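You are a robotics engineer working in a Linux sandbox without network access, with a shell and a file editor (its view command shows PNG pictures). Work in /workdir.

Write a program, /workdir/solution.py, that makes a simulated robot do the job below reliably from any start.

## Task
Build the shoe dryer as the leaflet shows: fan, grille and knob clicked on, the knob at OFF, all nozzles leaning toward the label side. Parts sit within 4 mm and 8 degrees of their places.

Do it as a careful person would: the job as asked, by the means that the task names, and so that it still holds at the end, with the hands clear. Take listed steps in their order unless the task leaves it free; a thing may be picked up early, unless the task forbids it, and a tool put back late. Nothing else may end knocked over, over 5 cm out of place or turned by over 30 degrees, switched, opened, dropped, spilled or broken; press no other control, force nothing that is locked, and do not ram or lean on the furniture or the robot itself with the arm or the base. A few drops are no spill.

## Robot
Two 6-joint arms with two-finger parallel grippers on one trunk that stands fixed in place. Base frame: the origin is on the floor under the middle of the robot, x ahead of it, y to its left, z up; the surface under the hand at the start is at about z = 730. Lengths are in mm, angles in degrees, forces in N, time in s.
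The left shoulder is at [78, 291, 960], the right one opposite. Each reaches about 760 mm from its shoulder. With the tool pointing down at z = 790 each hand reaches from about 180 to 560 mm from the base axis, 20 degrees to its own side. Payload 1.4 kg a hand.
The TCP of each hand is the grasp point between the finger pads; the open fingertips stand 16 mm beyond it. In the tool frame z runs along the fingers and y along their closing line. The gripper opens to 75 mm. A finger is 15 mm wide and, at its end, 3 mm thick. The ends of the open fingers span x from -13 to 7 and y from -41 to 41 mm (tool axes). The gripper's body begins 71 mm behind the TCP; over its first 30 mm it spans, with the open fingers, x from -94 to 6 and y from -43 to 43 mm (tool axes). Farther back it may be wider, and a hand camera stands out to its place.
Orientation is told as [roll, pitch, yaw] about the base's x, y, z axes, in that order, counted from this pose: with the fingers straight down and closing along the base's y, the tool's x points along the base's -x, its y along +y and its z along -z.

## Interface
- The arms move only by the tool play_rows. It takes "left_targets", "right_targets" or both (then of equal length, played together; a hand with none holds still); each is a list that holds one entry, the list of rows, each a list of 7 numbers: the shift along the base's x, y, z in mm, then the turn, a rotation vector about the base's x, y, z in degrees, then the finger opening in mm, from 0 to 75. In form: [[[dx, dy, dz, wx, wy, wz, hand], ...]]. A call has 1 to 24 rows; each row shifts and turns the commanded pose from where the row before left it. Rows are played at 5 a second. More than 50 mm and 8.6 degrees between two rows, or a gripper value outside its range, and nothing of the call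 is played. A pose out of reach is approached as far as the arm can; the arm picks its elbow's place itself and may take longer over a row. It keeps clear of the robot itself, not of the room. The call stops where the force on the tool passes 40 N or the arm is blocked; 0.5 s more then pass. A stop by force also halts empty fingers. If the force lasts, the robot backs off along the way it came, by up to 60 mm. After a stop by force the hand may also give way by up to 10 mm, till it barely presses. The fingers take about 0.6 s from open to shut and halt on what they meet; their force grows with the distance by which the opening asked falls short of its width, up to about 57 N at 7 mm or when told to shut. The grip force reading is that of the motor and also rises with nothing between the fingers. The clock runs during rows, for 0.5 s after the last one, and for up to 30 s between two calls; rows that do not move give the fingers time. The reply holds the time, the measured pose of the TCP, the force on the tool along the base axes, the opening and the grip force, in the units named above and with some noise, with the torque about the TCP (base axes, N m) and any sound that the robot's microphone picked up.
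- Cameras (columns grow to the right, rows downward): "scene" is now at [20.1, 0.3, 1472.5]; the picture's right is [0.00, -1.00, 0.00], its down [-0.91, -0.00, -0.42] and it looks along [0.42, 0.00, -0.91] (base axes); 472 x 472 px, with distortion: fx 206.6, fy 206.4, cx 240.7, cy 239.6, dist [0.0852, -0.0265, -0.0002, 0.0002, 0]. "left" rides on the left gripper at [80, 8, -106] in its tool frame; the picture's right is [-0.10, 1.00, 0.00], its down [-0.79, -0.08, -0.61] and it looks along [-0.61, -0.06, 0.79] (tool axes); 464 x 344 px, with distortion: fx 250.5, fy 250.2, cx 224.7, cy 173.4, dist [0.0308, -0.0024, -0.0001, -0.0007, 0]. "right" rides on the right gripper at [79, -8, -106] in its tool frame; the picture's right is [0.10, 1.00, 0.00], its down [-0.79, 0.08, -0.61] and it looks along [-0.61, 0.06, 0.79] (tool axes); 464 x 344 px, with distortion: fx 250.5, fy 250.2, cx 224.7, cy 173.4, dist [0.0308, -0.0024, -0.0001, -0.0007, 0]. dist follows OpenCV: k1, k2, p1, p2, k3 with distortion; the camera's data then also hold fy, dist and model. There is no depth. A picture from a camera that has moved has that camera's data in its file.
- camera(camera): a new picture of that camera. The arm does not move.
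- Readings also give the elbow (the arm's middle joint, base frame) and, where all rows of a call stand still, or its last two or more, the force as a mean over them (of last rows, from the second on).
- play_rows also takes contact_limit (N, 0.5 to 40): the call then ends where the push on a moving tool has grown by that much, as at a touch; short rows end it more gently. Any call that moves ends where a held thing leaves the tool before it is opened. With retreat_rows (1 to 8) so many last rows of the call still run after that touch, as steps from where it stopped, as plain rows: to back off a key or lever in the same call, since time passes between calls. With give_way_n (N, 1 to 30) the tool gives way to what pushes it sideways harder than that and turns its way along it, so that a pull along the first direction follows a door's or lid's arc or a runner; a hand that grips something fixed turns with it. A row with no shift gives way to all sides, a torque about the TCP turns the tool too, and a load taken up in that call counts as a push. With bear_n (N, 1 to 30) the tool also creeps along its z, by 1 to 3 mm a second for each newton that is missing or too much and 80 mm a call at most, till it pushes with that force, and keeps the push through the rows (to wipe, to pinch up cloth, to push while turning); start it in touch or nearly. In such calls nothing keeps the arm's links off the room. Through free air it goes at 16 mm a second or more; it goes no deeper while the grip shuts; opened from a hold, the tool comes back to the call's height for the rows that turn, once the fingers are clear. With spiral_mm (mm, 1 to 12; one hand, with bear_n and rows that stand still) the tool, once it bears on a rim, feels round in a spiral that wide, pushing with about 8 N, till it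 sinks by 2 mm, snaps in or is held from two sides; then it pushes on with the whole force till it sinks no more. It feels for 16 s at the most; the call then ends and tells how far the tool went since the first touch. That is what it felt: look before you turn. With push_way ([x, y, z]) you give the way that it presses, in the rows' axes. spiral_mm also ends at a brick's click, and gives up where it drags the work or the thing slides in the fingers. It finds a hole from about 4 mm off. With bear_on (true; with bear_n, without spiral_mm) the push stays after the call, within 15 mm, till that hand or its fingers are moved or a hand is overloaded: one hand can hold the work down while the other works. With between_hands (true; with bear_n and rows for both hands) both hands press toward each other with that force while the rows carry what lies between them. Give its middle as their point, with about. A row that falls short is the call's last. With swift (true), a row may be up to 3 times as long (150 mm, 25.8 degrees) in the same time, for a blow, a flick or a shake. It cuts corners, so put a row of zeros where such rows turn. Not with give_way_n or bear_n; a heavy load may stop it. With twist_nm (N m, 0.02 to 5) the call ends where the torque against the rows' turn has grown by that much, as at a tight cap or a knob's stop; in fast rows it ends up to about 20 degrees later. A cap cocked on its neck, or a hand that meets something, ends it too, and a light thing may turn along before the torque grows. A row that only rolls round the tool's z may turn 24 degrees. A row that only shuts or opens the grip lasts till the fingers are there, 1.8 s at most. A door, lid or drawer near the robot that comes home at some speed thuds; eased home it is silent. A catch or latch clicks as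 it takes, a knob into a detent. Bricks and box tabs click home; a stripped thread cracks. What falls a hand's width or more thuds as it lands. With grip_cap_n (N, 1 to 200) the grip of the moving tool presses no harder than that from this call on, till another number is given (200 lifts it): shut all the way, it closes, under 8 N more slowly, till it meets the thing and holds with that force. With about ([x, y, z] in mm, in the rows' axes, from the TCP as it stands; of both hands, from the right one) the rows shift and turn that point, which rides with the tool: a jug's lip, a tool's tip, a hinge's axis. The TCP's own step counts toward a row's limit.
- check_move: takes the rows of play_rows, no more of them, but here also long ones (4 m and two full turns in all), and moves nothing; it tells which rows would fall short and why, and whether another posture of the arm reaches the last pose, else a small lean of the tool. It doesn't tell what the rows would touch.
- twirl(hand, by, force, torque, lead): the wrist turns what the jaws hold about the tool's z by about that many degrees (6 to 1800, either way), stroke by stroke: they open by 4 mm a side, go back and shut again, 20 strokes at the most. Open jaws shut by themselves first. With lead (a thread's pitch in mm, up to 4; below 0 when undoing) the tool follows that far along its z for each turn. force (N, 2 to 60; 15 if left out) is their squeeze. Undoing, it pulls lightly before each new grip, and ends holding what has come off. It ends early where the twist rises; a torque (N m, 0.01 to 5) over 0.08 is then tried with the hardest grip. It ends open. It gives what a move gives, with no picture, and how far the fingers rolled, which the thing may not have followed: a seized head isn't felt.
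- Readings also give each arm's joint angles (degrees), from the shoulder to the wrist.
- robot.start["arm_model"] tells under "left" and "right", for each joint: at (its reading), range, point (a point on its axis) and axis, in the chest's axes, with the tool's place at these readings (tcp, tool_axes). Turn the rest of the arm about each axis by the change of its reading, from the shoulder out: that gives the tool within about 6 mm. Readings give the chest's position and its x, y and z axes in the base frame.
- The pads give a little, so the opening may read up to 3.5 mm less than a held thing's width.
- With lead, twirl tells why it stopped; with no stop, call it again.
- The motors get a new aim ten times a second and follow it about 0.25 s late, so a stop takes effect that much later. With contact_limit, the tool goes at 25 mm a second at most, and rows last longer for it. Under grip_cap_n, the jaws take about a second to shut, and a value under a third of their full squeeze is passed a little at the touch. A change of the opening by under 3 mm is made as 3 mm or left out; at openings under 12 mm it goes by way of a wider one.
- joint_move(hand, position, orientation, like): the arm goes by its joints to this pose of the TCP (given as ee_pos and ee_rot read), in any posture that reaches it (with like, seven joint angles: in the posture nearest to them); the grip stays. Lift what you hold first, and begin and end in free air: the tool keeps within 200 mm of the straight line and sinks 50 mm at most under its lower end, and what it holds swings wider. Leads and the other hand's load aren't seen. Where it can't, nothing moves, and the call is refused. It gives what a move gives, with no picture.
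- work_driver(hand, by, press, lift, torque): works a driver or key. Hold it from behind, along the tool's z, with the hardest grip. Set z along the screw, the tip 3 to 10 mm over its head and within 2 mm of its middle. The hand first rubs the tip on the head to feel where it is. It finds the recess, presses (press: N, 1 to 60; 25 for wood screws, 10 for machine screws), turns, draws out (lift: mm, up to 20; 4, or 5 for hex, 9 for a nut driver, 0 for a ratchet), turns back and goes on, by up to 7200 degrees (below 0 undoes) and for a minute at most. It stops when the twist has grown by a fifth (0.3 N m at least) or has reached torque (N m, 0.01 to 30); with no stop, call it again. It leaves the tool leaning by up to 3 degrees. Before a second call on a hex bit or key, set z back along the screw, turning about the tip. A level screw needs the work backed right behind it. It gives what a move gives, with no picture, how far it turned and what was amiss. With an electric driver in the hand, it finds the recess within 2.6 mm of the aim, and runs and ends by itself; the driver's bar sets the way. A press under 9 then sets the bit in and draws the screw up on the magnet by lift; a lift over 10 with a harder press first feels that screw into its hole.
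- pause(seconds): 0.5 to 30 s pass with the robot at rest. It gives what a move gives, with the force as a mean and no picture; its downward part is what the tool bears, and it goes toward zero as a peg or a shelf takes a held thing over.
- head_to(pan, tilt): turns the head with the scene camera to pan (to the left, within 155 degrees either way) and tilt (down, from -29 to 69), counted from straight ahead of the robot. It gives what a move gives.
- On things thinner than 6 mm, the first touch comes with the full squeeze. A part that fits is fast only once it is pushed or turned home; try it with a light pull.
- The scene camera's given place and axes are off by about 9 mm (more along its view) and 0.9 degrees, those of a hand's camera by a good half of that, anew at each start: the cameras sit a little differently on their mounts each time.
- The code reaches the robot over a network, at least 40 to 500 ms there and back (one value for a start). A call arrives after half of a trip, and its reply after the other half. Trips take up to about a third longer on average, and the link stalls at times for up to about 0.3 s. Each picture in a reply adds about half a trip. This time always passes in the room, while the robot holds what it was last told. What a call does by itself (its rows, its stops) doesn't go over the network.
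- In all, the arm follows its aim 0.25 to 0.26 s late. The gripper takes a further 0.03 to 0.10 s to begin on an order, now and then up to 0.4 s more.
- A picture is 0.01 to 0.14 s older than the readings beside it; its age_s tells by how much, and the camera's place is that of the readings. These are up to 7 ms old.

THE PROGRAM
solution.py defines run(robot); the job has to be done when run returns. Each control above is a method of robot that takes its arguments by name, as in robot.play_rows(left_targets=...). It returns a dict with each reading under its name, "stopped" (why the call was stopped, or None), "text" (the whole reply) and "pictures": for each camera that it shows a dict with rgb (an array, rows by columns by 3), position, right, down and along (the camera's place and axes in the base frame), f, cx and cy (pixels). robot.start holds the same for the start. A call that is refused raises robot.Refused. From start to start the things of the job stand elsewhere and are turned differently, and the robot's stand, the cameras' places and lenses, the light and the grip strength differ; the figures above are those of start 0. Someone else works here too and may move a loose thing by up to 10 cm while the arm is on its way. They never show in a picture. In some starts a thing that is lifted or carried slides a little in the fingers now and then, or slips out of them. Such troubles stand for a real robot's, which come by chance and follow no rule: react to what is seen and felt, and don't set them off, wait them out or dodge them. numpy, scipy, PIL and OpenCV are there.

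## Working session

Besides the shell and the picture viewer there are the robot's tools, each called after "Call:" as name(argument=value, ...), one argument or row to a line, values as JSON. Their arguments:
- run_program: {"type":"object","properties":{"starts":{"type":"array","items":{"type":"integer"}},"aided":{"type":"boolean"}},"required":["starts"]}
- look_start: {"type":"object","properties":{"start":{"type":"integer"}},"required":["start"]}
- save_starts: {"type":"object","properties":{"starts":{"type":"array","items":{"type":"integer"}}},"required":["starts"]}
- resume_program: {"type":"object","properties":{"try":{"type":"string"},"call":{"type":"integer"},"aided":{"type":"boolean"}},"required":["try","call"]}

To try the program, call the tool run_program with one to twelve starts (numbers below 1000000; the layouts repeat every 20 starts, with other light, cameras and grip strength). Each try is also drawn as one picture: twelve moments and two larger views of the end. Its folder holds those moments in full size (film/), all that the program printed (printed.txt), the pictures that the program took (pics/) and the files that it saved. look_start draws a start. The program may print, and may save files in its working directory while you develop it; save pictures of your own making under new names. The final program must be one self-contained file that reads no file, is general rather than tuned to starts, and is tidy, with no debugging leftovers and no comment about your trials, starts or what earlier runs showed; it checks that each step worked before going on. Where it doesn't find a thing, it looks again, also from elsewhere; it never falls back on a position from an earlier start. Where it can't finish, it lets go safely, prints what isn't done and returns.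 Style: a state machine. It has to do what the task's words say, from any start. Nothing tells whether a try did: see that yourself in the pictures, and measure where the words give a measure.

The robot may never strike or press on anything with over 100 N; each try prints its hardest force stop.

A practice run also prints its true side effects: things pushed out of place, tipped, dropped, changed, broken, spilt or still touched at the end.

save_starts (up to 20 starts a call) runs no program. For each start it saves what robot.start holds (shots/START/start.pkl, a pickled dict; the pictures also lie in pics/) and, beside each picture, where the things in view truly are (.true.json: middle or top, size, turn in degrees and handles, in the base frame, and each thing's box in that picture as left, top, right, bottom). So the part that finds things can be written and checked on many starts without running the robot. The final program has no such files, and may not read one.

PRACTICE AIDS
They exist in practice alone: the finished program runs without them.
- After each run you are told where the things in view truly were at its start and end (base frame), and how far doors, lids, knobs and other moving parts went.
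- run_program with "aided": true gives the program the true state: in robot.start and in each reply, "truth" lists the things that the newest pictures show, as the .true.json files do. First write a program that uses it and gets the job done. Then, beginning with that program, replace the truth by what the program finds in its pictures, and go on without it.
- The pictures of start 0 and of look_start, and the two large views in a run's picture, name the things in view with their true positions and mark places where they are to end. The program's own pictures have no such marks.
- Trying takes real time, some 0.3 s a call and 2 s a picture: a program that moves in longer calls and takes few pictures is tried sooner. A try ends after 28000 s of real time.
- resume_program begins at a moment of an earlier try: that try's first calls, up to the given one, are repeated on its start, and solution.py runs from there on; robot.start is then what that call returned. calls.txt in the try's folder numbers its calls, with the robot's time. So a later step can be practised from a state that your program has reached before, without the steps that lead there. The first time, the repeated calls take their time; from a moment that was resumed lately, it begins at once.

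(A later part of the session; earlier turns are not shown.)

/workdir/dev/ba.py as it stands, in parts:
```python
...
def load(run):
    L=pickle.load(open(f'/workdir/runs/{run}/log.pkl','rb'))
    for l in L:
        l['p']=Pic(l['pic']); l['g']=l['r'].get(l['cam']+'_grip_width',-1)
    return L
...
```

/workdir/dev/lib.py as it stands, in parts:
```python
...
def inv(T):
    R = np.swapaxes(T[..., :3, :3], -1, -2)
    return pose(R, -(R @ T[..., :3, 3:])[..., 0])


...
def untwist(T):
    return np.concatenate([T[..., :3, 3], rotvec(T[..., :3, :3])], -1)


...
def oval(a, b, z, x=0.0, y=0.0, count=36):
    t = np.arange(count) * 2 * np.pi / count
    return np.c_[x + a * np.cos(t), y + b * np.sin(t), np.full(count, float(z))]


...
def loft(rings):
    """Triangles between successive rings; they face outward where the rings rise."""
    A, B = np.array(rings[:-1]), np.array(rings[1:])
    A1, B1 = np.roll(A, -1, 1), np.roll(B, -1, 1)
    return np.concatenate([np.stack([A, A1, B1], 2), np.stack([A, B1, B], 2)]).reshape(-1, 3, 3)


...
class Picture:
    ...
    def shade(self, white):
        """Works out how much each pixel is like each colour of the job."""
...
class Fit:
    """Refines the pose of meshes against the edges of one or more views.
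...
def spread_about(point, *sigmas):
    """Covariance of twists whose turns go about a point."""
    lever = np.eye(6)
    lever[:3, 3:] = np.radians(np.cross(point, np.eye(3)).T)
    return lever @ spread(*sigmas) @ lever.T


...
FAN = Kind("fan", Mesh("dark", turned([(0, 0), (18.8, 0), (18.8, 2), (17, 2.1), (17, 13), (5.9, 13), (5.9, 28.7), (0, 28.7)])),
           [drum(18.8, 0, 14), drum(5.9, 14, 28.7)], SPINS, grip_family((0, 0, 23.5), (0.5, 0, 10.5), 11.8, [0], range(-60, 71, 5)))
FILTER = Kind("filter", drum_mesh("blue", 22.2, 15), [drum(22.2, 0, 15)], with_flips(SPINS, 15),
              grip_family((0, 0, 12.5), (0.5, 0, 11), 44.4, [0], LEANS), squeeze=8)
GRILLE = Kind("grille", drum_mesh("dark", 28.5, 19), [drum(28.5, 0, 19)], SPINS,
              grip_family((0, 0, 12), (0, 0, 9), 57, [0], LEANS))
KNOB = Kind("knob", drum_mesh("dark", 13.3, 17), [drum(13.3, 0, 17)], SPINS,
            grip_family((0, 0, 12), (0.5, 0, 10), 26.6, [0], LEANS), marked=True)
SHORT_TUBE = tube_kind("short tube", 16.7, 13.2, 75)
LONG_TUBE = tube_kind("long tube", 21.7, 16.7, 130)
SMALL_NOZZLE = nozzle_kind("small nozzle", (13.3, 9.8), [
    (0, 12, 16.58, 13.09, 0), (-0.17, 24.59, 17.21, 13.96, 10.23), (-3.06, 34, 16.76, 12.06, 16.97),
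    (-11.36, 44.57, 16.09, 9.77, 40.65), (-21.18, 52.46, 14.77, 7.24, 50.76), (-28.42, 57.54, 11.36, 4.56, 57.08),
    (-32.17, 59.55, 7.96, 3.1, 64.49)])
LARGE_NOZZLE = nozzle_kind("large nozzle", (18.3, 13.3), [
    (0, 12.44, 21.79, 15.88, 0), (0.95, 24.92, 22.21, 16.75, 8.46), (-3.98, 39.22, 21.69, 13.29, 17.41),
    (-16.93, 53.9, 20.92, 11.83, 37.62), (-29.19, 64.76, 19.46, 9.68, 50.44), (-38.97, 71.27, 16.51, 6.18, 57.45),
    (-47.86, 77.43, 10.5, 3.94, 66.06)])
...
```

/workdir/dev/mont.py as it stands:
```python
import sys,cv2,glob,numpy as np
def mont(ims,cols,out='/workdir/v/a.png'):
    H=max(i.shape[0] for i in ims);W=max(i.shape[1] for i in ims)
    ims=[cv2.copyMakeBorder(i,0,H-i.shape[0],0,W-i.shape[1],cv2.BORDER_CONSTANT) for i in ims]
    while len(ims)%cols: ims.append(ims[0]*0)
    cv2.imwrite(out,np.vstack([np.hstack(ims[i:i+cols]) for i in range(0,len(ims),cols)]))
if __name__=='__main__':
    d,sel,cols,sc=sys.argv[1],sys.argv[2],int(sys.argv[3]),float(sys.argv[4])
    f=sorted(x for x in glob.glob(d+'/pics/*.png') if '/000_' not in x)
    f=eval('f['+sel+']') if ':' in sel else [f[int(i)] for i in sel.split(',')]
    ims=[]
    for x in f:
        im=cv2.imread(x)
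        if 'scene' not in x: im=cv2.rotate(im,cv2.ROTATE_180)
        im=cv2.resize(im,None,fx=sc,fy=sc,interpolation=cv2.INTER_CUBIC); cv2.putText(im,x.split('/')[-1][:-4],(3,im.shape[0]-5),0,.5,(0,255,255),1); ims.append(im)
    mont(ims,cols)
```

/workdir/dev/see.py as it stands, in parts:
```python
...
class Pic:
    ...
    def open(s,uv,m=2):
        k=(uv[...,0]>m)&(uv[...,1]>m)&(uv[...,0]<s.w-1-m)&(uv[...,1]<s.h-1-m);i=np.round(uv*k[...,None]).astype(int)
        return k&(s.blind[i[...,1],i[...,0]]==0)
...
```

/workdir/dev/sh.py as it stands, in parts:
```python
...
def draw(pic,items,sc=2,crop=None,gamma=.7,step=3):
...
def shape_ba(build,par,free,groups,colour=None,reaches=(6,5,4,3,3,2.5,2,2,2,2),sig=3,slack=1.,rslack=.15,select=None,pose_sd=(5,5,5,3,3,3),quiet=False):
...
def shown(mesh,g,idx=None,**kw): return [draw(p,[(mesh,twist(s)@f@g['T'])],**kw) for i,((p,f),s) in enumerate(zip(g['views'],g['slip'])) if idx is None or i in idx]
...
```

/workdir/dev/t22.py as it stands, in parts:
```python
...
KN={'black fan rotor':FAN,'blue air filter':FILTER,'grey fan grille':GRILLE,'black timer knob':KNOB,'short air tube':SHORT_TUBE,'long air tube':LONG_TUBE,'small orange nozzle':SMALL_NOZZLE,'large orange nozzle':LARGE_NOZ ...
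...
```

```bash
cd /workdir; cat src/d_vision.py dev/sh.py
```

```text
# ---------------------------------------------------------------- pictures and shape fitting


def ramp(value, low, high):
    return np.clip((value - low) / (high - low), 0, 1)


class Picture:
    """One camera picture with its lens model, its pose T and the pixels that the robot covers."""

    def __init__(self, camera, data, opening=None):
        self.camera, self.opening = camera, opening
        self.raw = np.asarray(data["rgb"])[..., :3]
        self.image = cv2.GaussianBlur(self.raw.astype(np.float32), (0, 0), 0.7)
        self.height, self.width = self.raw.shape[:2]
        self.focal = np.array([data["f"], data.get("fy", data["f"])], float)
        self.middle = np.array([data["cx"], data["cy"]], float)
        self.lens = np.array(data.get("dist", np.zeros(5)), float)
        u, _, v = np.linalg.svd(np.c_[data["right"], data["down"], data["along"]])
        self.told = self.T = pose(u @ v, data["position"])
        self.blind = np.zeros((self.height, self.width), np.uint8)
        self.tones, self.bright, self.joints = {}, None, None

    def pixel(self, points):
        """Projects points given in the camera's frame."""
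        flat = points[..., :2] / np.maximum(points[..., 2:], 1.0)
        x, y = flat[..., 0], flat[..., 1]
        k1, k2, p1, p2 = self.lens[:4]
        r = np.minimum(x * x + y * y, 2.6)
        gain = 1 + k1 * r + k2 * r * r
        bent = np.stack([x * gain + 2 * p1 * x * y + p2 * (r + 2 * x * x),
                         y * gain + p1 * (r + 2 * y * y) + 2 * p2 * x * y], -1)
        return bent * self.focal + self.middle

    def project(self, points):
        return self.pixel(move(inv(self.T), points))

    def on_level(self, uv, z):
        """Where the rays through pixels meet the level plane at height z."""
        uv = np.asarray(uv, float)
        ray = np.concatenate([(uv - self.middle) / self.focal, np.ones(uv.shape[:-1] + (1,))], -1) * 100
        for _ in range(6):
            ray[..., :2] += (uv - self.pixel(ray)) / self.focal * 90
        ray = ray @ self.T[:3, :3].T
        return self.T[:3, 3] + ray * ((z - self.T[2, 3]) / np.minimum(ray[..., 2:], -1.0))

    @staticmethod
    def sample(image, uv):
        return cv2.remap(image, uv.astype(np.float32), None, cv2.INTER_LINEAR, borderMode=cv2.BORDER_REPLICATE)

    def sees(self, uv, border=2):
        inside = ((uv > border) & (uv < [self.width - 1 - border, self.height - 1 - border])).all(-1)
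        index = np.round(uv * inside[..., None]).astype(int)
        return inside & (self.blind[index[..., 1], index[..., 0]] == 0)

    def cover(self, T, pieces, grow=0):
        """Mask of convex pieces whose frame has the pose T in the camera."""
        mask = np.zeros_like(self.blind)
        for piece in pieces:
            points = move(T, piece)
            points = points[points[:, 2] > 5]
            if len(points) > 2:
                uv = np.clip(self.pixel(points), -4000, 4000)
                cv2.fillConvexPoly(mask, cv2.convexHull(np.round(uv * 8).astype(np.int32)), 1, shift=3)
        return cv2.dilate(mask, np.ones((2 * grow + 1,) * 2, np.uint8)) if grow else mask

    def cover_beads(self, centres, radii):
        """Mask of spheres in the room."""
        mask, centres = np.zeros_like(self.blind), move(inv(self.T), centres)
        for centre, radius in zip(centres, radii):
            if centre[2] > radius / 2 and norm(centre[:2]) < 1.7 * centre[2] + 2 * radius:
                rim = unit(oval(1, 1, 0, count=12) @ turn_onto(UP, centre).T) * radius + centre
                mask |= self.cover(np.eye(4), [rim])
        return mask

    def white_at(self, points):
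        """The colour of the brighter pixels among those that show these points."""
        uv = self.project(points)
        colours = self.sample(self.image, uv[None])[0][self.sees(uv)]
        return np.median(colours[colours[:, 1] >= np.percentile(colours[:, 1], 60)], 0)

    def shade(self, white):
        """Works out how much each pixel is like each colour of the job."""
        light = np.log((self.image + 4) / (white + 4)).astype(np.float32)
        red, blue = light[..., 0] - light[..., 1], light[..., 2] - light[..., 1]
        bright, warm = np.exp(light[..., 1]), red - blue
        neutral, orange = ramp(warm, 0.25, 0.08) * ramp(warm, -0.55, -0.3), ramp(red, 0.36, 0.56)
        self.bright = bright
        self.tones = {"white": neutral * ramp(bright, 0.45, 0.75), "dark": neutral * ramp(bright, 0.95, 0.65),
                      "orange": orange, "blue": ramp(warm, -0.3, -0.7),
                      "wood": ramp(-blue - red, -0.02, 0.1) * ramp(warm, 0.2, 0.35) * (1 - orange)}

    def find_edges(self, uv, normals, rim, reach, colour):
        """Offset along each normal to the likeliest edge, and that edge's strength."""
        offsets = np.arange(-np.ceil(reach) - 2, np.ceil(reach) + 2.1, 0.5)
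        line = uv[:, None] + normals[:, None] * offsets[:, None]
        along = (normals[:, ::-1] * [1, -1])[:, None]
        colours = sum(self.sample(self.image, line + k * along) for k in (-1, 0, 1)) / 3
        slope = norm(colours[:, 2:] - colours[:, :-2])
        before, here, after = slope[:, 2:-4], slope[:, 3:-3], slope[:, 4:-2]
        offsets = offsets[4:-4]
        score = (here >= before) & (here > after) & self.sees(line[:, 4:-4])
        score = score * np.sqrt(here) * np.exp(-0.5 * (offsets / (0.6 * reach)) ** 2)
        fitting = np.ones_like(score)
        if colour in self.tones:
            tone = self.sample(self.tones[colour], line)
            fitting = np.where(rim[:, None], ramp(tone[:, :-8] - tone[:, 8:], -0.1, 0.3), 1)
        rows, best = np.arange(len(uv)), (score * fitting).argmax(1)
        before, here, after = before[rows, best], here[rows, best], after[rows, best]
        offset = offsets[best] + 0.25 * (before - after) / np.minimum(before - 2 * here + after, -1e-3)
        return offset, here * fitting[rows, best] * (score[rows, best] > 0)


class Match:
    """The edges of meshes, posed at T in a picture's camera, paired with edges of the picture."""

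    def __init__(self, picture, meshes, T, reach, others=(), select=None, spacing=3.0):
        self.picture = picture
        eye, rows = inv(T)[:3, 3], []
        for mesh in meshes:
            points, normals, rim = mesh.outline(eye, spacing / picture.focal[0])
            in_camera = move(T, points)
            uv = picture.pixel(in_camera)
            use = picture.sees(uv) & (in_camera[:, 2] > 20)
            if select is not None:
                use &= select(points, rim)
            for other, place in [*others, *((m, T) for m in meshes if m is not mesh)]:
                back = inv(place)
                use[use] = ~other.hides(back[:3, 3], move(back, in_camera[use]))
            self.last = mesh.last[0][use], mesh.last[1][use]  # DEV
            if use.any():
                uv, rim = uv[use], rim[use]
                across = unit(picture.pixel(move(T, points[use] + 0.3 * normals[use])) - uv)
                offset, strength = picture.find_edges(uv, across, rim, reach, mesh.colour)
                rows.append(np.c_[points[use], across, uv + across * offset[:, None], ramp(strength, 3, 13), rim])
        table = np.vstack(rows) if rows else np.zeros((0, 9))
        self.points, self.across, self.found = table[:, :3], table[:, 3:5], table[:, 5:7]
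        self.weight, self.rim = table[:, 7], table[:, 8] > 0

    def miss(self, T):
        return dot(self.across, self.picture.pixel(move(T, self.points)) - self.found)

    def slopes(self, T):
        """How each miss changes with a small twist of the meshes' frame."""
        points = move(T, self.points)
        pull = self.across * self.picture.focal / points[:, 2:]
        pull = np.c_[pull, -dot(pull, points[:, :2]) / points[:, 2]] @ T[:3, :3]
        return np.c_[pull, np.radians(np.cross(self.points, pull))]

    def hits(self, T, within=1.0):
        """How well each silhouette point lies on an edge of the picture."""
        return (ramp(self.weight, 0, 0.3) * (abs(self.miss(T)) < within))[self.rim]


class Fit:
    """Refines the pose of meshes against the edges of one or more views.

    A view is (picture, pose of the outer frame in its camera, other meshes posed in that camera,
    slack), where slack is how far that camera's place may be off. The doubt is a covariance of
    twists of the meshes' own frame about the prior pose.
    """

    def __init__(self, views, meshes, start, doubt, reaches, prior=None, select=None):
        self.T, prior = start, start if prior is None else prior
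        stiffness = np.linalg.inv(doubt)
        slips = np.zeros((len(views), 3))
        for reach in reaches:
            matches = [Match(picture, meshes, shifted(frame @ self.T, slip), reach, others, select)
                       for (picture, frame, others, _), slip in zip(views, slips)]
            for sharpen in (3, 5, 8):
                self._improve(views, matches, slips, max(0.4, reach / sharpen), prior, stiffness)
        self.hits = [match.hits(shifted(view[1] @ self.T, slip)) for view, match, slip in zip(views, matches, slips)]
        self.count = sum(map(len, self.hits))
        self.quality = sum(map(np.sum, self.hits)) / max(self.count, 1)
        self.doubt = np.linalg.inv(self.information + stiffness)

    def _improve(self, views, matches, slips, sigma, prior, stiffness):
        self.information, gradient, couplings = np.zeros((6, 6)), np.zeros(6), []
        for (_, frame, _, slack), match, slip in zip(views, matches, slips):
            T = shifted(frame @ self.T, slip)
            miss, slopes = match.miss(T), match.slopes(T)
            weight = match.weight / (1 + (miss / sigma) ** 2) ** 1.5 / (2 * sigma) ** 2
            slopes = np.c_[slopes, slopes[:, :3] @ T[:3, :3].T]
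            H, g = slopes.T @ (slopes * weight[:, None]), slopes.T @ (weight * miss)
            give = np.linalg.inv(H[6:, 6:] + np.eye(3) / slack ** 2)
            own = give @ (g[6:] + slip / slack ** 2)
            self.information += H[:6, :6] - H[:6, 6:] @ give @ H[6:, :6]
            gradient += g[:6] - H[:6, 6:] @ own
            couplings.append((own, give @ H[6:, :6]))
        step = -np.linalg.solve(self.information + stiffness, gradient + stiffness @ untwist(inv(prior) @ self.T))
        self.T = self.T @ twist(step)
        for slip, (own, coupling) in zip(slips, couplings):
            slip -= own + coupling @ step


def spread(*sigmas):
    return np.diag(np.array(sigmas, float) ** 2)


def spread_about(point, *sigmas):
    """Covariance of twists whose turns go about a point."""
    lever = np.eye(6)
    lever[:3, 3:] = np.radians(np.cross(point, np.eye(3)).T)
    return lever @ spread(*sigmas) @ lever.T


def spread_in_room(T, point, *sigmas):
    """Covariance of twists of a frame at T, from shifts and turns about a point along the outer axes."""
    turn, lever = np.kron(np.eye(2), T[:3, :3].T), np.eye(6)
    lever[:3, 3:] = np.radians(np.cross(point, np.eye(3)).T)
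    return lever @ turn @ spread(*sigmas) @ turn.T @ lever.T


def outline_scores(picture, meshes, T, poses, blur=2.5):
    """For poses near T: how steeply each mesh's colour falls off across its silhouette."""
    scores = []
    for mesh in meshes:
        points, normals, rim = mesh.outline(inv(T)[:3, 3], 7 / picture.focal[0])
        use = rim & (move(T, points)[:, 2] > 20)
        points, normals = points[use], normals[use]
        if len(points):
            across = unit(picture.pixel(move(T, points + 0.3 * normals)) - picture.pixel(move(T, points)))
            tone = cv2.GaussianBlur(picture.tones[mesh.colour], (0, 0), blur)
            slope = np.dstack([cv2.Sobel(tone, cv2.CV_32F, 1, 0), cv2.Sobel(tone, cv2.CV_32F, 0, 1)]) * blur / 8
            slope[picture.blind > 0] = 0
            found = cv2.remap(slope, picture.pixel(move(poses, points)).astype(np.float32), None, cv2.INTER_LINEAR)
            scores.append(np.tanh(-dot(found, across) / 0.12).sum(1))
    return sum(scores, np.zeros(len(poses)))


def search_pose(picture, meshes, T, doubt, rng, rounds=3, count=1500):
    """The pose about T, within the doubt, whose silhouette suits the picture best."""
    best, scale = np.zeros((1, 6)), 1.0
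    for _ in range(rounds):
        noise = rng.multivariate_normal(np.zeros(6), doubt, count, method="eigh")
        tries = np.vstack([best, best[rng.integers(len(best), size=count)] + scale * noise])
        scores = outline_scores(picture, meshes, T, T @ twist(tries), 1.5 + 2.5 * scale)
        best, scale = tries[np.argsort(-scores)[:12]], scale * 0.4
    return T @ twist(best[0])
import pickle,sys,json
sys.path.insert(0,'/workdir/dev')
from lib import *
from mont import mont
np.set_printoptions(precision=2,suppress=True,linewidth=200)
def draw(pic,items,sc=2,crop=None,gamma=.7,step=3):
    im=cv2.resize((255*(pic.raw[...,::-1]/255.)**gamma).astype(np.uint8),None,fx=sc,fy=sc,interpolation=cv2.INTER_CUBIC);U=[]
    for mesh,T in items:
        P,N,rim=mesh.outline(inv(T)[:3,3],step/250);C=move(T,P);uv=(pic.pixel(C)+.5)*sc-.5;ok=(C[:,2]>10)
        for u,r in zip(uv[ok],rim[ok]): cv2.circle(im,(int(round(u[0])),int(round(u[1]))),1 if sc>2 else 0,(0,255,0) if r else (255,255,0),-1)
        U.append(uv[ok])
    if crop:
        U=np.vstack(U);c=(U.min(0)+U.max(0))/2 if len(U) else np.array([0.,0]);im=cv2.getRectSubPix(im,(crop,crop),(float(round(c[0]))+.5,float(round(c[1]))+.5))
    return im if pic.camera=='scene' else cv2.rotate(im,cv2.ROTATE_180)
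def shape_ba(build,par,free,groups,colour=None,reaches=(6,5,4,3,3,2.5,2,2,2,2),sig=3,slack=1.,rslack=.15,select=None,pose_sd=(5,5,5,3,3,3),quiet=False):
    "groups: list of dict(T=world pose, views=[(pic,frame)], sd=optional). per-view 6-dof slack"
    p0=dict(par);n=len(free)
    for g in groups: g.setdefault('slip',np.zeros((len(g['views']),6)));g.setdefault('T0',g['T'])
    sg_=np.array([sig[k] if isinstance(sig,dict) else sig for k in free])
    for it,reach in enumerate(reaches):
        mesh=Mesh(colour,*build(par));D=[]
        for k in free:
            q=dict(par);q[k]+=.01;D.append((np.concatenate(build(q))[mesh.keep].reshape(-1,3)[mesh.first]-mesh.verts)/.01)
        N=n+sum(6+6*len(g['views']) for g in groups);H=np.zeros((N,N));b=np.zeros(N);H[:n,:n]+=np.diag(1/sg_**2);b[:n]+=np.array([par[k]-p0[k] for k in free])/sg_**2;o=n;R=[]
        for g in groups:
            g['o']=o;W=1/np.array(g.get('sd',pose_sd))**2;ig=np.arange(o,o+6);H[ig,ig]+=W;b[ig]+=W*untwist(inv(g['T0'])@g['T']);o+=6
            for (pic,frame),slip in zip(g['views'],g['slip']):
                iv=np.arange(o,o+6);o+=6;W=1/np.array([slack]*3+[rslack]*3)**2;H[iv,iv]+=W;b[iv]+=W*slip
                T=twist(slip)@frame@g['T'];M=Match(pic,[mesh],T,reach,select=select,spacing=2)
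                if not len(M.points): continue
                r=M.miss(T);J=M.slopes(T);E,u=M.last
                Js=np.array([dot(J[:,:3],d[E[:,0]]*u+d[E[:,1]]*(1-u)) for d in D]).T.reshape(len(r),n)
                pull=J[:,:3]@T[:3,:3].T;Jv=np.c_[pull,np.radians(np.cross(move(T,M.points),pull))]
                J=np.c_[Js,J,Jv];s=max(.45,reach/4);w=M.weight/(1+(r/s)**2)**1.5/s**2/2;ix=np.r_[:n,ig,iv]
                H[np.ix_(ix,ix)]+=J.T@(J*w[:,None]);b[ix]+=J.T@(w*r);R.append(abs(r[M.weight>.3]))
        x=-np.linalg.solve(H,b)
        for k,d in zip(free,x): par[k]=float(par[k]+d)
        for g in groups:
            o=g['o'];g['T']=g['T']@twist(x[o:o+6]);g['slip']+=x[o+6:o+6+g['slip'].size].reshape(-1,6)
    sd=np.sqrt(np.diag(np.linalg.inv(H)))
    if not quiet: print('med',np.median(np.concatenate(R)).round(3),' '.join(f'{k}={par[k]:.2f}({s:.2f})' for k,s in zip(free,sd)))
    return Mesh(colour,*build(par))
def shown(mesh,g,idx=None,**kw): return [draw(p,[(mesh,twist(s)@f@g['T'])],**kw) for i,((p,f),s) in enumerate(zip(g['views'],g['slip'])) if idx is None or i in idx]
def load_survey(run,f='survey'):
    rig,white,P=pickle.load(open(f'/workdir/runs/{run}/{f}.pkl','rb'))
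    for p in P: p.image=cv2.GaussianBlur(p.raw.astype(np.float32),(0,0),.7);p.shade(white[p.camera])
    return rig,white,P
def hitdraw(pic,items,sc=1.5,others=()):
    im=(255*(pic.raw[...,::-1]/255.)**.7).astype(np.uint8);im[pic.blind>0]=im[pic.blind>0]//2+np.array([50,0,0],np.uint8)
    im=cv2.resize(im,None,fx=sc,fy=sc,interpolation=cv2.INTER_CUBIC)
    for meshes,T in items:
        M=Match(pic,meshes,T,2,[o for o in others if o[0] not in meshes]);uv=(pic.pixel(move(T,M.points))+.5)*sc-.5;ok=(abs(M.miss(T))<1)&(M.weight>.15)
        for u,o in zip(uv,ok): cv2.circle(im,(int(round(u[0])),int(round(u[1]))),1,(0,255,0) if o else (0,0,255),-1)
    return im if pic.camera=='scene' else cv2.rotate(im,cv2.ROTATE_180)
def tonedraw(p):
    t=p.tones;im=t['dark'][...,None]*[0,200,0]+t['white'][...,None]*[255,255,255]+t['orange'][...,None]*[0,60,255]+t['blue'][...,None]*[255,60,0]+t['wood'][...,None]*[0,110,130]
    im=np.clip(im,0,255).astype(np.uint8);im[p.blind>0]//=3
    return im if p.camera=='scene' else cv2.rotate(im,cv2.ROTATE_180)
```

```bash
cd /workdir; cat src/c_fixtures.py src/g_world.py; cat dev/mont.py dev/ed.py; cat solution.py | head -70
```

```text
# ---------------------------------------------------------------- the gripper and the fixed things

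FULL_OPENING = 75.0
# Sections of a finger: z, front x, back x, inner y at the front, outer y, inner y at the back.
FINGER_SECTIONS = [(-55, 9.29, -94, 3, 22, 3), (-45.33, 6.53, -75, 1.36, 21.7, 5.82),
                   (-20, 6.38, -36.67, 0.25, 11.32, 1.2), (-10.32, 6.26, -28.85, 0.18, 7.49, 0.65),
                   (16, 6.5, -5.08, 0, 2.59, -0.24)]
FINGER_RINGS = np.array([[[front, inner, z], [front, outer, z], [back, outer, z], [back, rear, z]]
                         for z, front, back, inner, outer, rear in FINGER_SECTIONS])


@functools.lru_cache(maxsize=64)
def finger_mesh(opening):
    finger = solid(FINGER_RINGS + [0, opening / 2, 0])
    return Mesh("dark", finger, (finger * [1, -1, 1])[:, ::-1])


def finger_outline(opening):
    """Selects the part of the fingers' silhouette that their mesh describes well."""
    def select(points, rim):
        x, y, z = points.T
        return rim & (z > -53) & (x > -50) & ((z > -33) | (abs(y) > opening / 2 + 10))
    return select


def gripper_pieces(opening):
    """Convex pieces, in the tool frame, that cover the gripper in its own camera's picture."""
    rings = FINGER_RINGS + [0, opening / 2, 0]
    pieces = [rings[i:i + 2].reshape(-1, 3) * [1, side, 1] for i in range(4) for side in (1, -1)]
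    pieces += [box((-100, 11), (side * (opening / 2 - 1), side * (opening / 2 + 26)), (-70, -51)) for side in (1, -1)]
    return pieces + [box((-100, 10), (-46, 46), (-90, -57)), box((-100, 0), (-45, 45), (-150, -85))]


def gripper_beads():
    """Spheres that cover the gripper, and how far each shifts along y with the opening."""
    rings = FINGER_RINGS[::-1]
    finger = [bead_sheet(rings[0, [k, k + 1]], rings[1, [k, k + 1]], 0.3, 4.5) for k in (-1, 1)]
    finger += [bead_sheet(rings[i, [k, k + 1]], rings[i + 1, [k, k + 1]], 1.0, 8) for i in (1, 2, 3) for k in (-1, 1)]
    finger += [bead_sheet([(3, 19, -62), (-88, 19, -62)], [(3, -20, -62), (-88, -20, -62)], 8.5, 13)]
    finger = np.vstack(finger)
    body = [bead_sheet([(-4, -33, -77), (-95, -33, -77)], [(-4, 33, -77), (-95, 33, -77)], 13, 18),
            beads((-88, -20, -95), (-88, 20, -95), 20, 20), beads((-44, 0, -105), (-44, 0, -185), 36, 20),
            beads((0, 0, -110), (64, 0, -120), 12, 12), beads((85, -8, -115), (85, 8, -115), 22, 16)]
    shifts = np.r_[np.full(len(finger), 0.5), np.full(len(finger), -0.5), np.zeros(sum(map(len, body)))]
    return np.vstack([finger, finger * [1, -1, 1, 1], *body]), shifts


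GRIPPER_BEADS, GRIPPER_SHIFTS = gripper_beads()


def gripper_spheres(opening):
    shifts = np.multiply.outer(np.minimum(opening, FULL_OPENING), GRIPPER_SHIFTS)
    return GRIPPER_BEADS + np.multiply.outer(shifts, [0, 1, 0, 0])


def arm_beads(side, q):
    """Spheres that cover the arm from the shoulder to the wrist's motors."""
    _, (shoulder, elbow, pitch, swing), outward = arm_chain(side, q)
    links = [(shoulder, elbow, 48, 6), (elbow, pitch, 56, 6), (pitch, pitch + 60 * outward, 42, 2),
             (swing + 45 * outward, swing + 80 * outward, 42, 2)]
    centres = np.concatenate([np.linspace(a, b, count, axis=-2) for a, b, _, count in links], -2)
    return centres, np.concatenate([np.full(count, radius) for _, _, radius, count in links])


TRUNK = Hull(box((-90, 162), (-437, 437), (788, 862)))
SHOULDERS = [Hull(np.vstack([oval(62, 62, z, *arm_root(side)[:2], count=12) for z in (860, 990)])) for side in SIDE]
# The robot keeps these corners of the fully opened gripper off its trunk, whatever the opening.
GUARDED = np.vstack([box((10, -95), (-64, 64), (-70, -52)), box((7, -7), (-41, 41), [16])])

# The base's frame lies in the middle of its underside; its label side is -y.
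BASE_TOP = 60.0
LARGE_SOCKETS = [(-55.0, 45.0), (55.0, 45.0)]
SMALL_SOCKETS = [(-108.0, -40.0), (108.0, -40.0)]
SOCKET_DEPTH = 16.0
WELL = (-32.0, -38.0)
WELL_RIM = BASE_TOP + 4.8
KNOB_SHAFT = (44.0, -42.0)


def base_mesh():
    top = rounded(137.2, 82.2, 19.7, BASE_TOP)
    wall = [rounded(140, 85, 22.6, z) for z in (8.5, BASE_TOP - 3.2)]
    floor = BASE_TOP - 20
    holes = [[oval(a - inset, b - inset, z, x, y) for inset, z in ((0, BASE_TOP), (0, floor), (2, floor), (2, floor - 0.1))]
             for a, b, places in ((22.2, 17.2, LARGE_SOCKETS), (17.2, 13.7, SMALL_SOCKETS)) for x, y in places]
    holes.append([oval(r, r, z, *WELL) for r, z in ((25.5, BASE_TOP), (25.5, WELL_RIM), (23, WELL_RIM), (23, 20))])
    shaft = [oval(3, 3, z, *KNOB_SHAFT, count=12) for z in (BASE_TOP, BASE_TOP + 10)]
    foot = solid([rounded(140, 85, 22.6, z) for z in (8.4, 8.5)])
    return Mesh("white", loft(wall + [top]), *map(loft, holes), solid(shaft), foot, plate(top, [h[0] for h in holes]))


# The board's frame lies in the middle of its underside, on the table.
BOARD_SIZE = np.array([420.0, 160.0])
BOARD_TOP = 10.0
BLOCK_TOP = 28.0
BLOCKS = [(side * x, -35.0, a, b) for side in (-1, 1) for x, a, b in ((230.0, 13.8, 10.3), (340.0, 18.9, 13.9))]


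def blocks_mesh():
    patches = []
    for x, y, a, b in BLOCKS:
        wall = [rounded(31.8, 25.8, 3, z, x, y, 3) for z in (BOARD_TOP, BLOCK_TOP)]
        hole = [oval(a * k, b * k, z, x, y, 20) for k, z in ((1, BLOCK_TOP), (1, BOARD_TOP + 1), (0, BOARD_TOP + 1))]
        patches += [solid([wall[0], wall[0] + [0, 0, 0.01]]), loft(wall), loft(hole), plate(wall[1], hole[:1])]
    return Mesh("wood", *patches)


class Fixture:
    """A thing that stays where it is: its meshes for fitting and its solids for keeping clear."""

    def __init__(self, meshes, pieces):
        self.meshes, self.hulls = meshes, [Hull(piece) for piece in pieces]


LEAFLET_SECTION = np.array([(0.0, 0.0), (134.0, 265.0), (193.0, 0.0)])
LEAFLET_CORNERS = np.array([[(x, y, z) for x, z in LEAFLET_SECTION] for y in (-210, 210)], float)
FIXTURES = {
    "base": Fixture([base_mesh()], [np.vstack([rounded(140, 85, 22.6, z) for z in (0, BASE_TOP)])]),
    "board": Fixture([blocks_mesh(), Mesh(None, solid([rounded(419.3, 159.3, 7, z) for z in (0, BOARD_TOP - 0.6)]))],
                     [box((-420, 420), (-160, 160), (-20, BOARD_TOP))]
                     + [box((x - 32, x + 32), (y - 26, y + 26), (0, BLOCK_TOP)) for x, y, _, _ in BLOCKS]),
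    "leaflet": Fixture([Mesh("white", solid(list(LEAFLET_CORNERS)))], [LEAFLET_CORNERS.reshape(-1, 3)]),
}
# ---------------------------------------------------------------- keeping clear


class World:
    """The table, the fixtures and the parts, as obstacles."""

    REACH = 60.0

    def __init__(self, rig):
        self.rig, self.parts = rig, []
        self.unknown_below = TABLE_LEVEL + 150

    def solids(self, skip=()):
        """Every obstacle as (owner, pose, hull)."""
        found = [("trunk", np.eye(4), hull) for hull in (TRUNK, *SHOULDERS)]
        for name, fixture in FIXTURES.items():
            T = self.rig.place(name)
            found += [(name, T, hull) for hull in fixture.hulls]
        found += [(part, part.T, hull) for part in self.parts if part.T is not None for hull in part.kind.hulls]
        return [solid for solid in found if solid[0] not in skip]

    def ground(self, points):
        """Height of the table or the board under points."""
        on_board = (abs(move(inv(self.rig.place("board")), points)[..., :2]) < BOARD_SIZE).all(-1)
        return self.rig.level + BOARD_TOP * on_board

    def room(self, centres, radii, solids, floor=None):
        """For each set of spheres, the gap to the nearest obstacle; gaps over REACH are not told apart."""
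        floor = max(self.rig.level, self.unknown_below) if floor is None else floor
        gaps = np.minimum((centres[..., 2] - radii).min(-1) - floor, self.REACH)
        lows, highs = (centres - radii[:, None]).min(-2), (centres + radii[:, None]).max(-2)
        for owner, T, hull in solids:
            corners = move(T, hull.verts)
            low, high = corners.min(0), corners.max(0)
            sets = np.flatnonzero(np.maximum(low - highs, lows - high).max(-1) < gaps)
            if len(sets):
                apart = np.maximum(low - centres[sets], centres[sets] - high).max(-1) - radii
                rows, columns = np.nonzero(apart < gaps[sets, None])
                points = move(inv(T), centres[sets[rows], columns])
                distance = hull.distance(points)
                if owner == "base":
                    distance = base_distance(points, distance)
                np.minimum.at(gaps, sets[rows], distance - radii[columns])
        return gaps

    def clearance(self, side, tools, opening, solids, load=None):
        """Gap between the obstacles and an arm at these tool poses, with a load's spheres in the tool frame."""
        spheres = gripper_spheres(opening)
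        centres, radii = self.rig.links(side, self.rig.aim(side, tools, rough=True))
        centres, radii = [move(tools, spheres[..., :3]), centres[:, 3:]], [GRIPPER_BEADS[:, 3], radii[3:]]
        if load is not None:
            centres.append(move(tools, load[:, :3]))
            radii.append(load[:, 3])
        guard = TRUNK.distance(move(tools, GUARDED)).min(-1) - 4
        return np.minimum(self.room(np.concatenate(centres, 1), np.concatenate(radii), solids), guard)

    def in_sight(self, eyes, target, solids):
        """Which eyes have a free line to the target."""
        line = target + (eyes - target)[:, None] * np.linspace(0.12, 1, 16)[:, None]
        gaps = np.full(len(eyes), np.inf)
        for _, T, hull in solids:
            gaps = np.minimum(gaps, hull.distance(move(inv(T), line)).min(-1))
        return gaps > 4


def base_distance(points, to_box):
    """Adds the well, its rim and the knob's shaft to the distance from the base's box."""
    from_well, height = norm(points[:, :2] - WELL), points[:, 2]
    rim = np.maximum(abs(from_well - 24) - 1.5, height - WELL_RIM)
    shaft = np.maximum(norm(points[:, :2] - KNOB_SHAFT) - 3, height - BASE_TOP - 11)
    return np.minimum(np.minimum(rim, shaft), np.maximum(to_box, 22.8 - from_well))


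def joint_path(corners):
    """Postures along straight lines in joint space, close enough for clearance tests."""
    path = [corners[0][None]]
    for a, b in zip(corners, corners[1:]):
        count = int(norm((b - a) * [9, 9, 8, 4.5, 3.5, 2.2]) / 16) + 2
        path.append(np.linspace(a, b, count)[1:])
    return np.vstack(path)


def plan_path(world, side, start, goal, opening, solids, load, rng):
    """A joint path that keeps well clear of everything, except near its two ends."""
    ends = np.array([start, goal])
    end_tools = world.rig.tool(side, ends)
    end_gaps = world.clearance(side, end_tools, opening, solids, load)

    def is_clear(path, margin):
        for stride in (4, 1):
            away = [norm((path[::stride] - end) * [7, 7, 6, 4, 3, 2]) for end in ends]
            needed = np.minimum(*(gap - 1 + 0.2 * far for gap, far in zip(end_gaps, away)))
            tools = world.rig.tool(side, path[::stride])
            if (world.clearance(side, tools, opening, solids, load) < np.minimum(needed, margin)).any():
                return False
        return True

    def raised(i, count):
        inward = unit((arm_root(side) - end_tools[i, :3, 3]) * [1, 1, 0])
        shift = (rng.uniform(10, 190, (count, 1)) * UP + rng.uniform(-10, 130, (count, 1)) * inward
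                 + rng.normal(0, 15, (count, 3)) - rng.uniform(0, 50, (count, 1)) * end_tools[i, :3, 2])
        return np.clip(world.rig.aim(side, shifted(end_tools[i], shift)), JOINT_LOW + 4, JOINT_HIGH - 4)

    firsts, lasts = raised(0, 60), raised(1, 60)
    routes = [[start, goal]] + [[start, a, b, goal] for a, b in zip(firsts, lasts)]
    routes += [[start, a + share * (b - a), goal] for a, b, share in zip(firsts, lasts, rng.uniform(0, 1, 40))]
    paths = sorted(map(joint_path, routes), key=len)
    for margin in (22, 12):
        for path in paths:
            if is_clear(path, margin):
                return path
    return None
import sys,cv2,glob,numpy as np
def mont(ims,cols,out='/workdir/v/a.png'):
    H=max(i.shape[0] for i in ims);W=max(i.shape[1] for i in ims)
    ims=[cv2.copyMakeBorder(i,0,H-i.shape[0],0,W-i.shape[1],cv2.BORDER_CONSTANT) for i in ims]
    while len(ims)%cols: ims.append(ims[0]*0)
    cv2.imwrite(out,np.vstack([np.hstack(ims[i:i+cols]) for i in range(0,len(ims),cols)]))
if __name__=='__main__':
    d,sel,cols,sc=sys.argv[1],sys.argv[2],int(sys.argv[3]),float(sys.argv[4])
    f=sorted(x for x in glob.glob(d+'/pics/*.png') if '/000_' not in x)
    f=eval('f['+sel+']') if ':' in sel else [f[int(i)] for i in sel.split(',')]
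    ims=[]
    for x in f:
        im=cv2.imread(x)
        if 'scene' not in x: im=cv2.rotate(im,cv2.ROTATE_180)
        im=cv2.resize(im,None,fx=sc,fy=sc,interpolation=cv2.INTER_CUBIC); cv2.putText(im,x.split('/')[-1][:-4],(3,im.shape[0]-5),0,.5,(0,255,255),1); ims.append(im)
    mont(ims,cols)
def sub(f,a,b,n=1):
    f='/workdir/src/'+f if '/' not in f else f
    s=open(f).read(); assert s.count(a)>=1,(f,a); assert n==0 or s.count(a)==n,(f,a,s.count(a)); open(f,'w').write(s.replace(a,b))
def between(f,a,b,new):
    f='/workdir/src/'+f if '/' not in f else f
    s=open(f).read(); i=s.index(a); j=s.index(b,i+len(a)) if b else len(s); open(f,'w').write(s[:i]+new+s[j:])
import sys,pickle,time,re
sys.path.insert(0,'/workdir/dev')
from t22 import *
def run(robot):
    robot=Counted(robot);ROBOT.append(robot)
    rng,rig,world,arms,eyes,seats=pickle.load(open('/workdir/runs/023_start31/state63.pkl','rb'));out=[]
    for k,part in enumerate(world.parts):
        if part.kind in (SHORT_TUBE,LONG_TUBE) and part.centre[1]<0 and part.centre[0]>590: continue
        side='left' if part.centre[1]>-100 else 'right';arm=arms[side];arms[OTHER[side]].park();seen=[];P=[]
        for i in range(9 if 'nozzle' in part.kind.name else 6):
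            cost=lambda q,e: norm(e-part.centre)/4-np.min([angle_between(e-part.centre,s-part.centre) for s in seen]+[np.full(len(e),60)],0)
            if not arm.go_view(part.centre,(150,230),cost,(12,85),skip=[part]): break
            p=eyes.shoot(side);eyes.learn(p);seen.append(p.T[:3,3]);P.append(p)
            p.image=p.tones=p.bright=None
        out.append((part.kind.name,part.T,P));print(part.kind.name,len(P),[round(norm(s-part.centre)) for s in seen])
    pickle.dump((rig,eyes.white,out),open('close.pkl','wb'))
```

```bash
cd /workdir; cat > dev/t30.py <<'E'
import sys
sys.path.insert(0,'/workdir/dev')
from sh import *
from t22 import KN
rig,white,G=pickle.load(open('/workdir/runs/030_start31/close.pkl','rb'))
KINDS={k.name:k for k in (FAN,FILTER,GRILLE,KNOB,SHORT_TUBE,LONG_TUBE,SMALL_NOZZLE,LARGE_NOZZLE)}
for n,T,P in G:
    for p in P: p.image=cv2.GaussianBlur(p.raw.astype(np.float32),(0,0),.7);p.shade(white[p.camera])
def group(i,T=None,search=True):
    n,T0,P=G[i];k=KINDS[n];T=T0 if T is None else T
    views=[(p,inv(p.T),(),1.0) for p in P]
    f=Fit(views,k.meshes,T,spread_about(k.centre,6,6,6,5,5,5),(10,8,6,4,3,2))
    return dict(T=f.T,views=[(p,inv(p.T)) for p in P],q=f.quality,kind=k)
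if __name__=='__main__':
    ims=[]
    for i,(n,T,P) in enumerate(G):
        g=group(i);print(i,n,len(P),round(g['q'],2),untwist(inv(T)@g['T']))
        ims+=[draw(p,[(g['kind'].meshes[0],f@g['T'])],sc=1,crop=220) for p,f in g['views'][:3]]
    mont(ims,9)
E
python3 dev/t30.py
```

```text
0 filter 6 0.96 [ 1.38  0.28 -0.28 -0.64  0.12  3.06]
1 short tube 6 0.66 [-1.5   0.9   0.87 -0.11  0.01  2.13]
2 small nozzle 9 0.75 [-1.22  0.64  0.31  0.31 -0.44  0.58]
3 small nozzle 9 0.72 [-2.78 -0.88  0.29  0.35  5.07 -2.95]
4 long tube 6 0.73 [-0.18 -2.43  0.12 -0.11 -0.09 -0.09]
5 large nozzle 9 0.76 [-1.32  1.62 -9.61  0.29 -0.21  0.36]
6 long tube 6 0.8 [-0.47 -0.05  0.21  0.09 -0.04  1.03]
7 large nozzle 9 0.75 [ 1.79 -1.86  0.66 -0.06 -3.56  2.37]
8 fan 6 0.53 [ 1.46 -0.86 -0.3  -0.16  0.23 -0.81]
9 grille 6 0.08 [ 0.43 -3.61  0.56  1.25 -1.44  0.05]
10 knob 6 0.89 [ 0.76 -0.43 -0.47  0.12 -0.17 -0.54]
```

View /workdir/v/a.png

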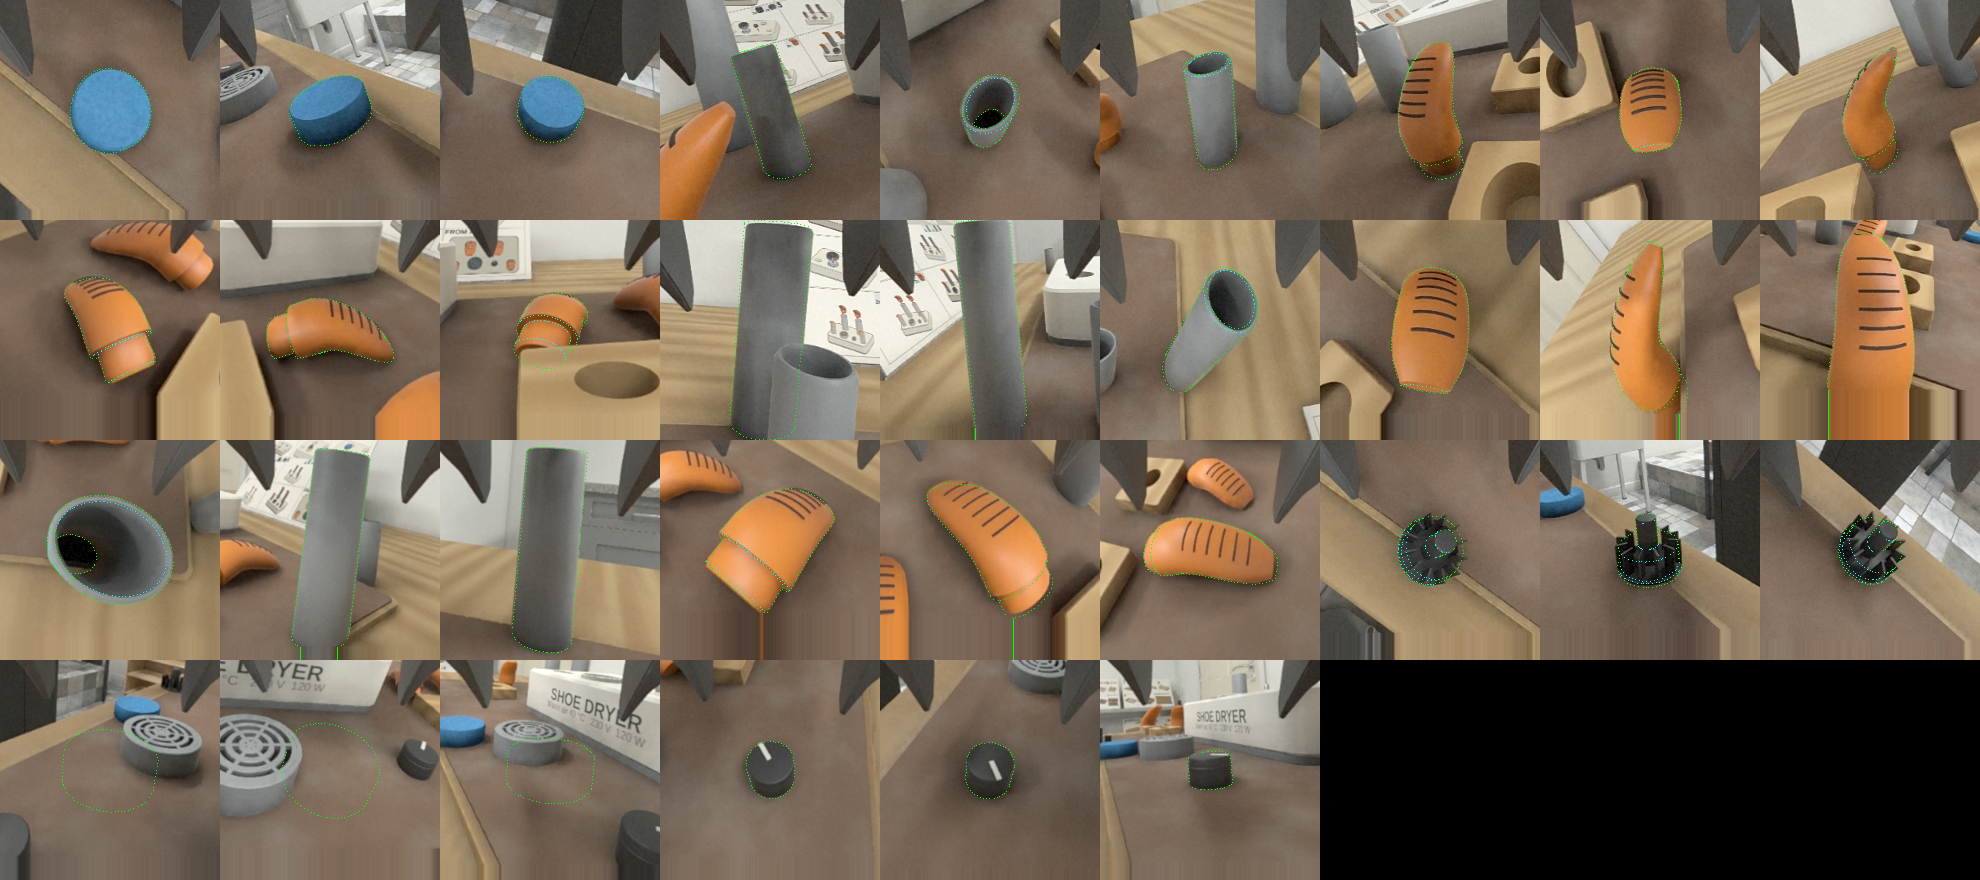

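```bash
cd /workdir; cat > dev/t31.py <<'E'
from t30 import *
def tube(p):
    a,b,h,w,c,d,ci=p['a'],p['b'],p['h'],p['w'],p['c'],p['d'],p['ci']
    prof=[(w,0),(c,0),(0,d),(0,h-d),(c,h),(w,h),(w,0)]
    return [loft([oval(a-wall,b-wall,z) for wall,z in prof])]
ims=[]
for idx,par in (([1],dict(a=16.7,b=13.2,h=75,w=2.3,c=.8,d=2,ci=0)),([4,6],dict(a=21.2,b=16.7,h=130,w=2.3,c=.8,d=2,ci=0))):
    gs=[group(i) for i in idx]
    m=shape_ba(tube,par,['a','b','h','w','c','d'],gs,'dark',reaches=(3,3,2.5,2,2,2,2,2),sig=dict(a=1,b=1,h=1,w=1,c=.7,d=2),slack=.7)
    for g in gs: ims+=shown(m,g,idx=(0,1,2,3),sc=2.5,crop=480,step=6)
mont(ims,4)
E
python3 dev/t31.py
```

```text
med 0.225 a=17.16(0.07) b=13.45(0.06) h=75.97(0.30) w=2.43(0.06) c=1.51(0.07) d=2.74(0.24)
med 0.196 a=21.99(0.04) b=16.94(0.04) h=130.89(0.28) w=2.33(0.03) c=1.60(0.07) d=2.42(0.14)
```

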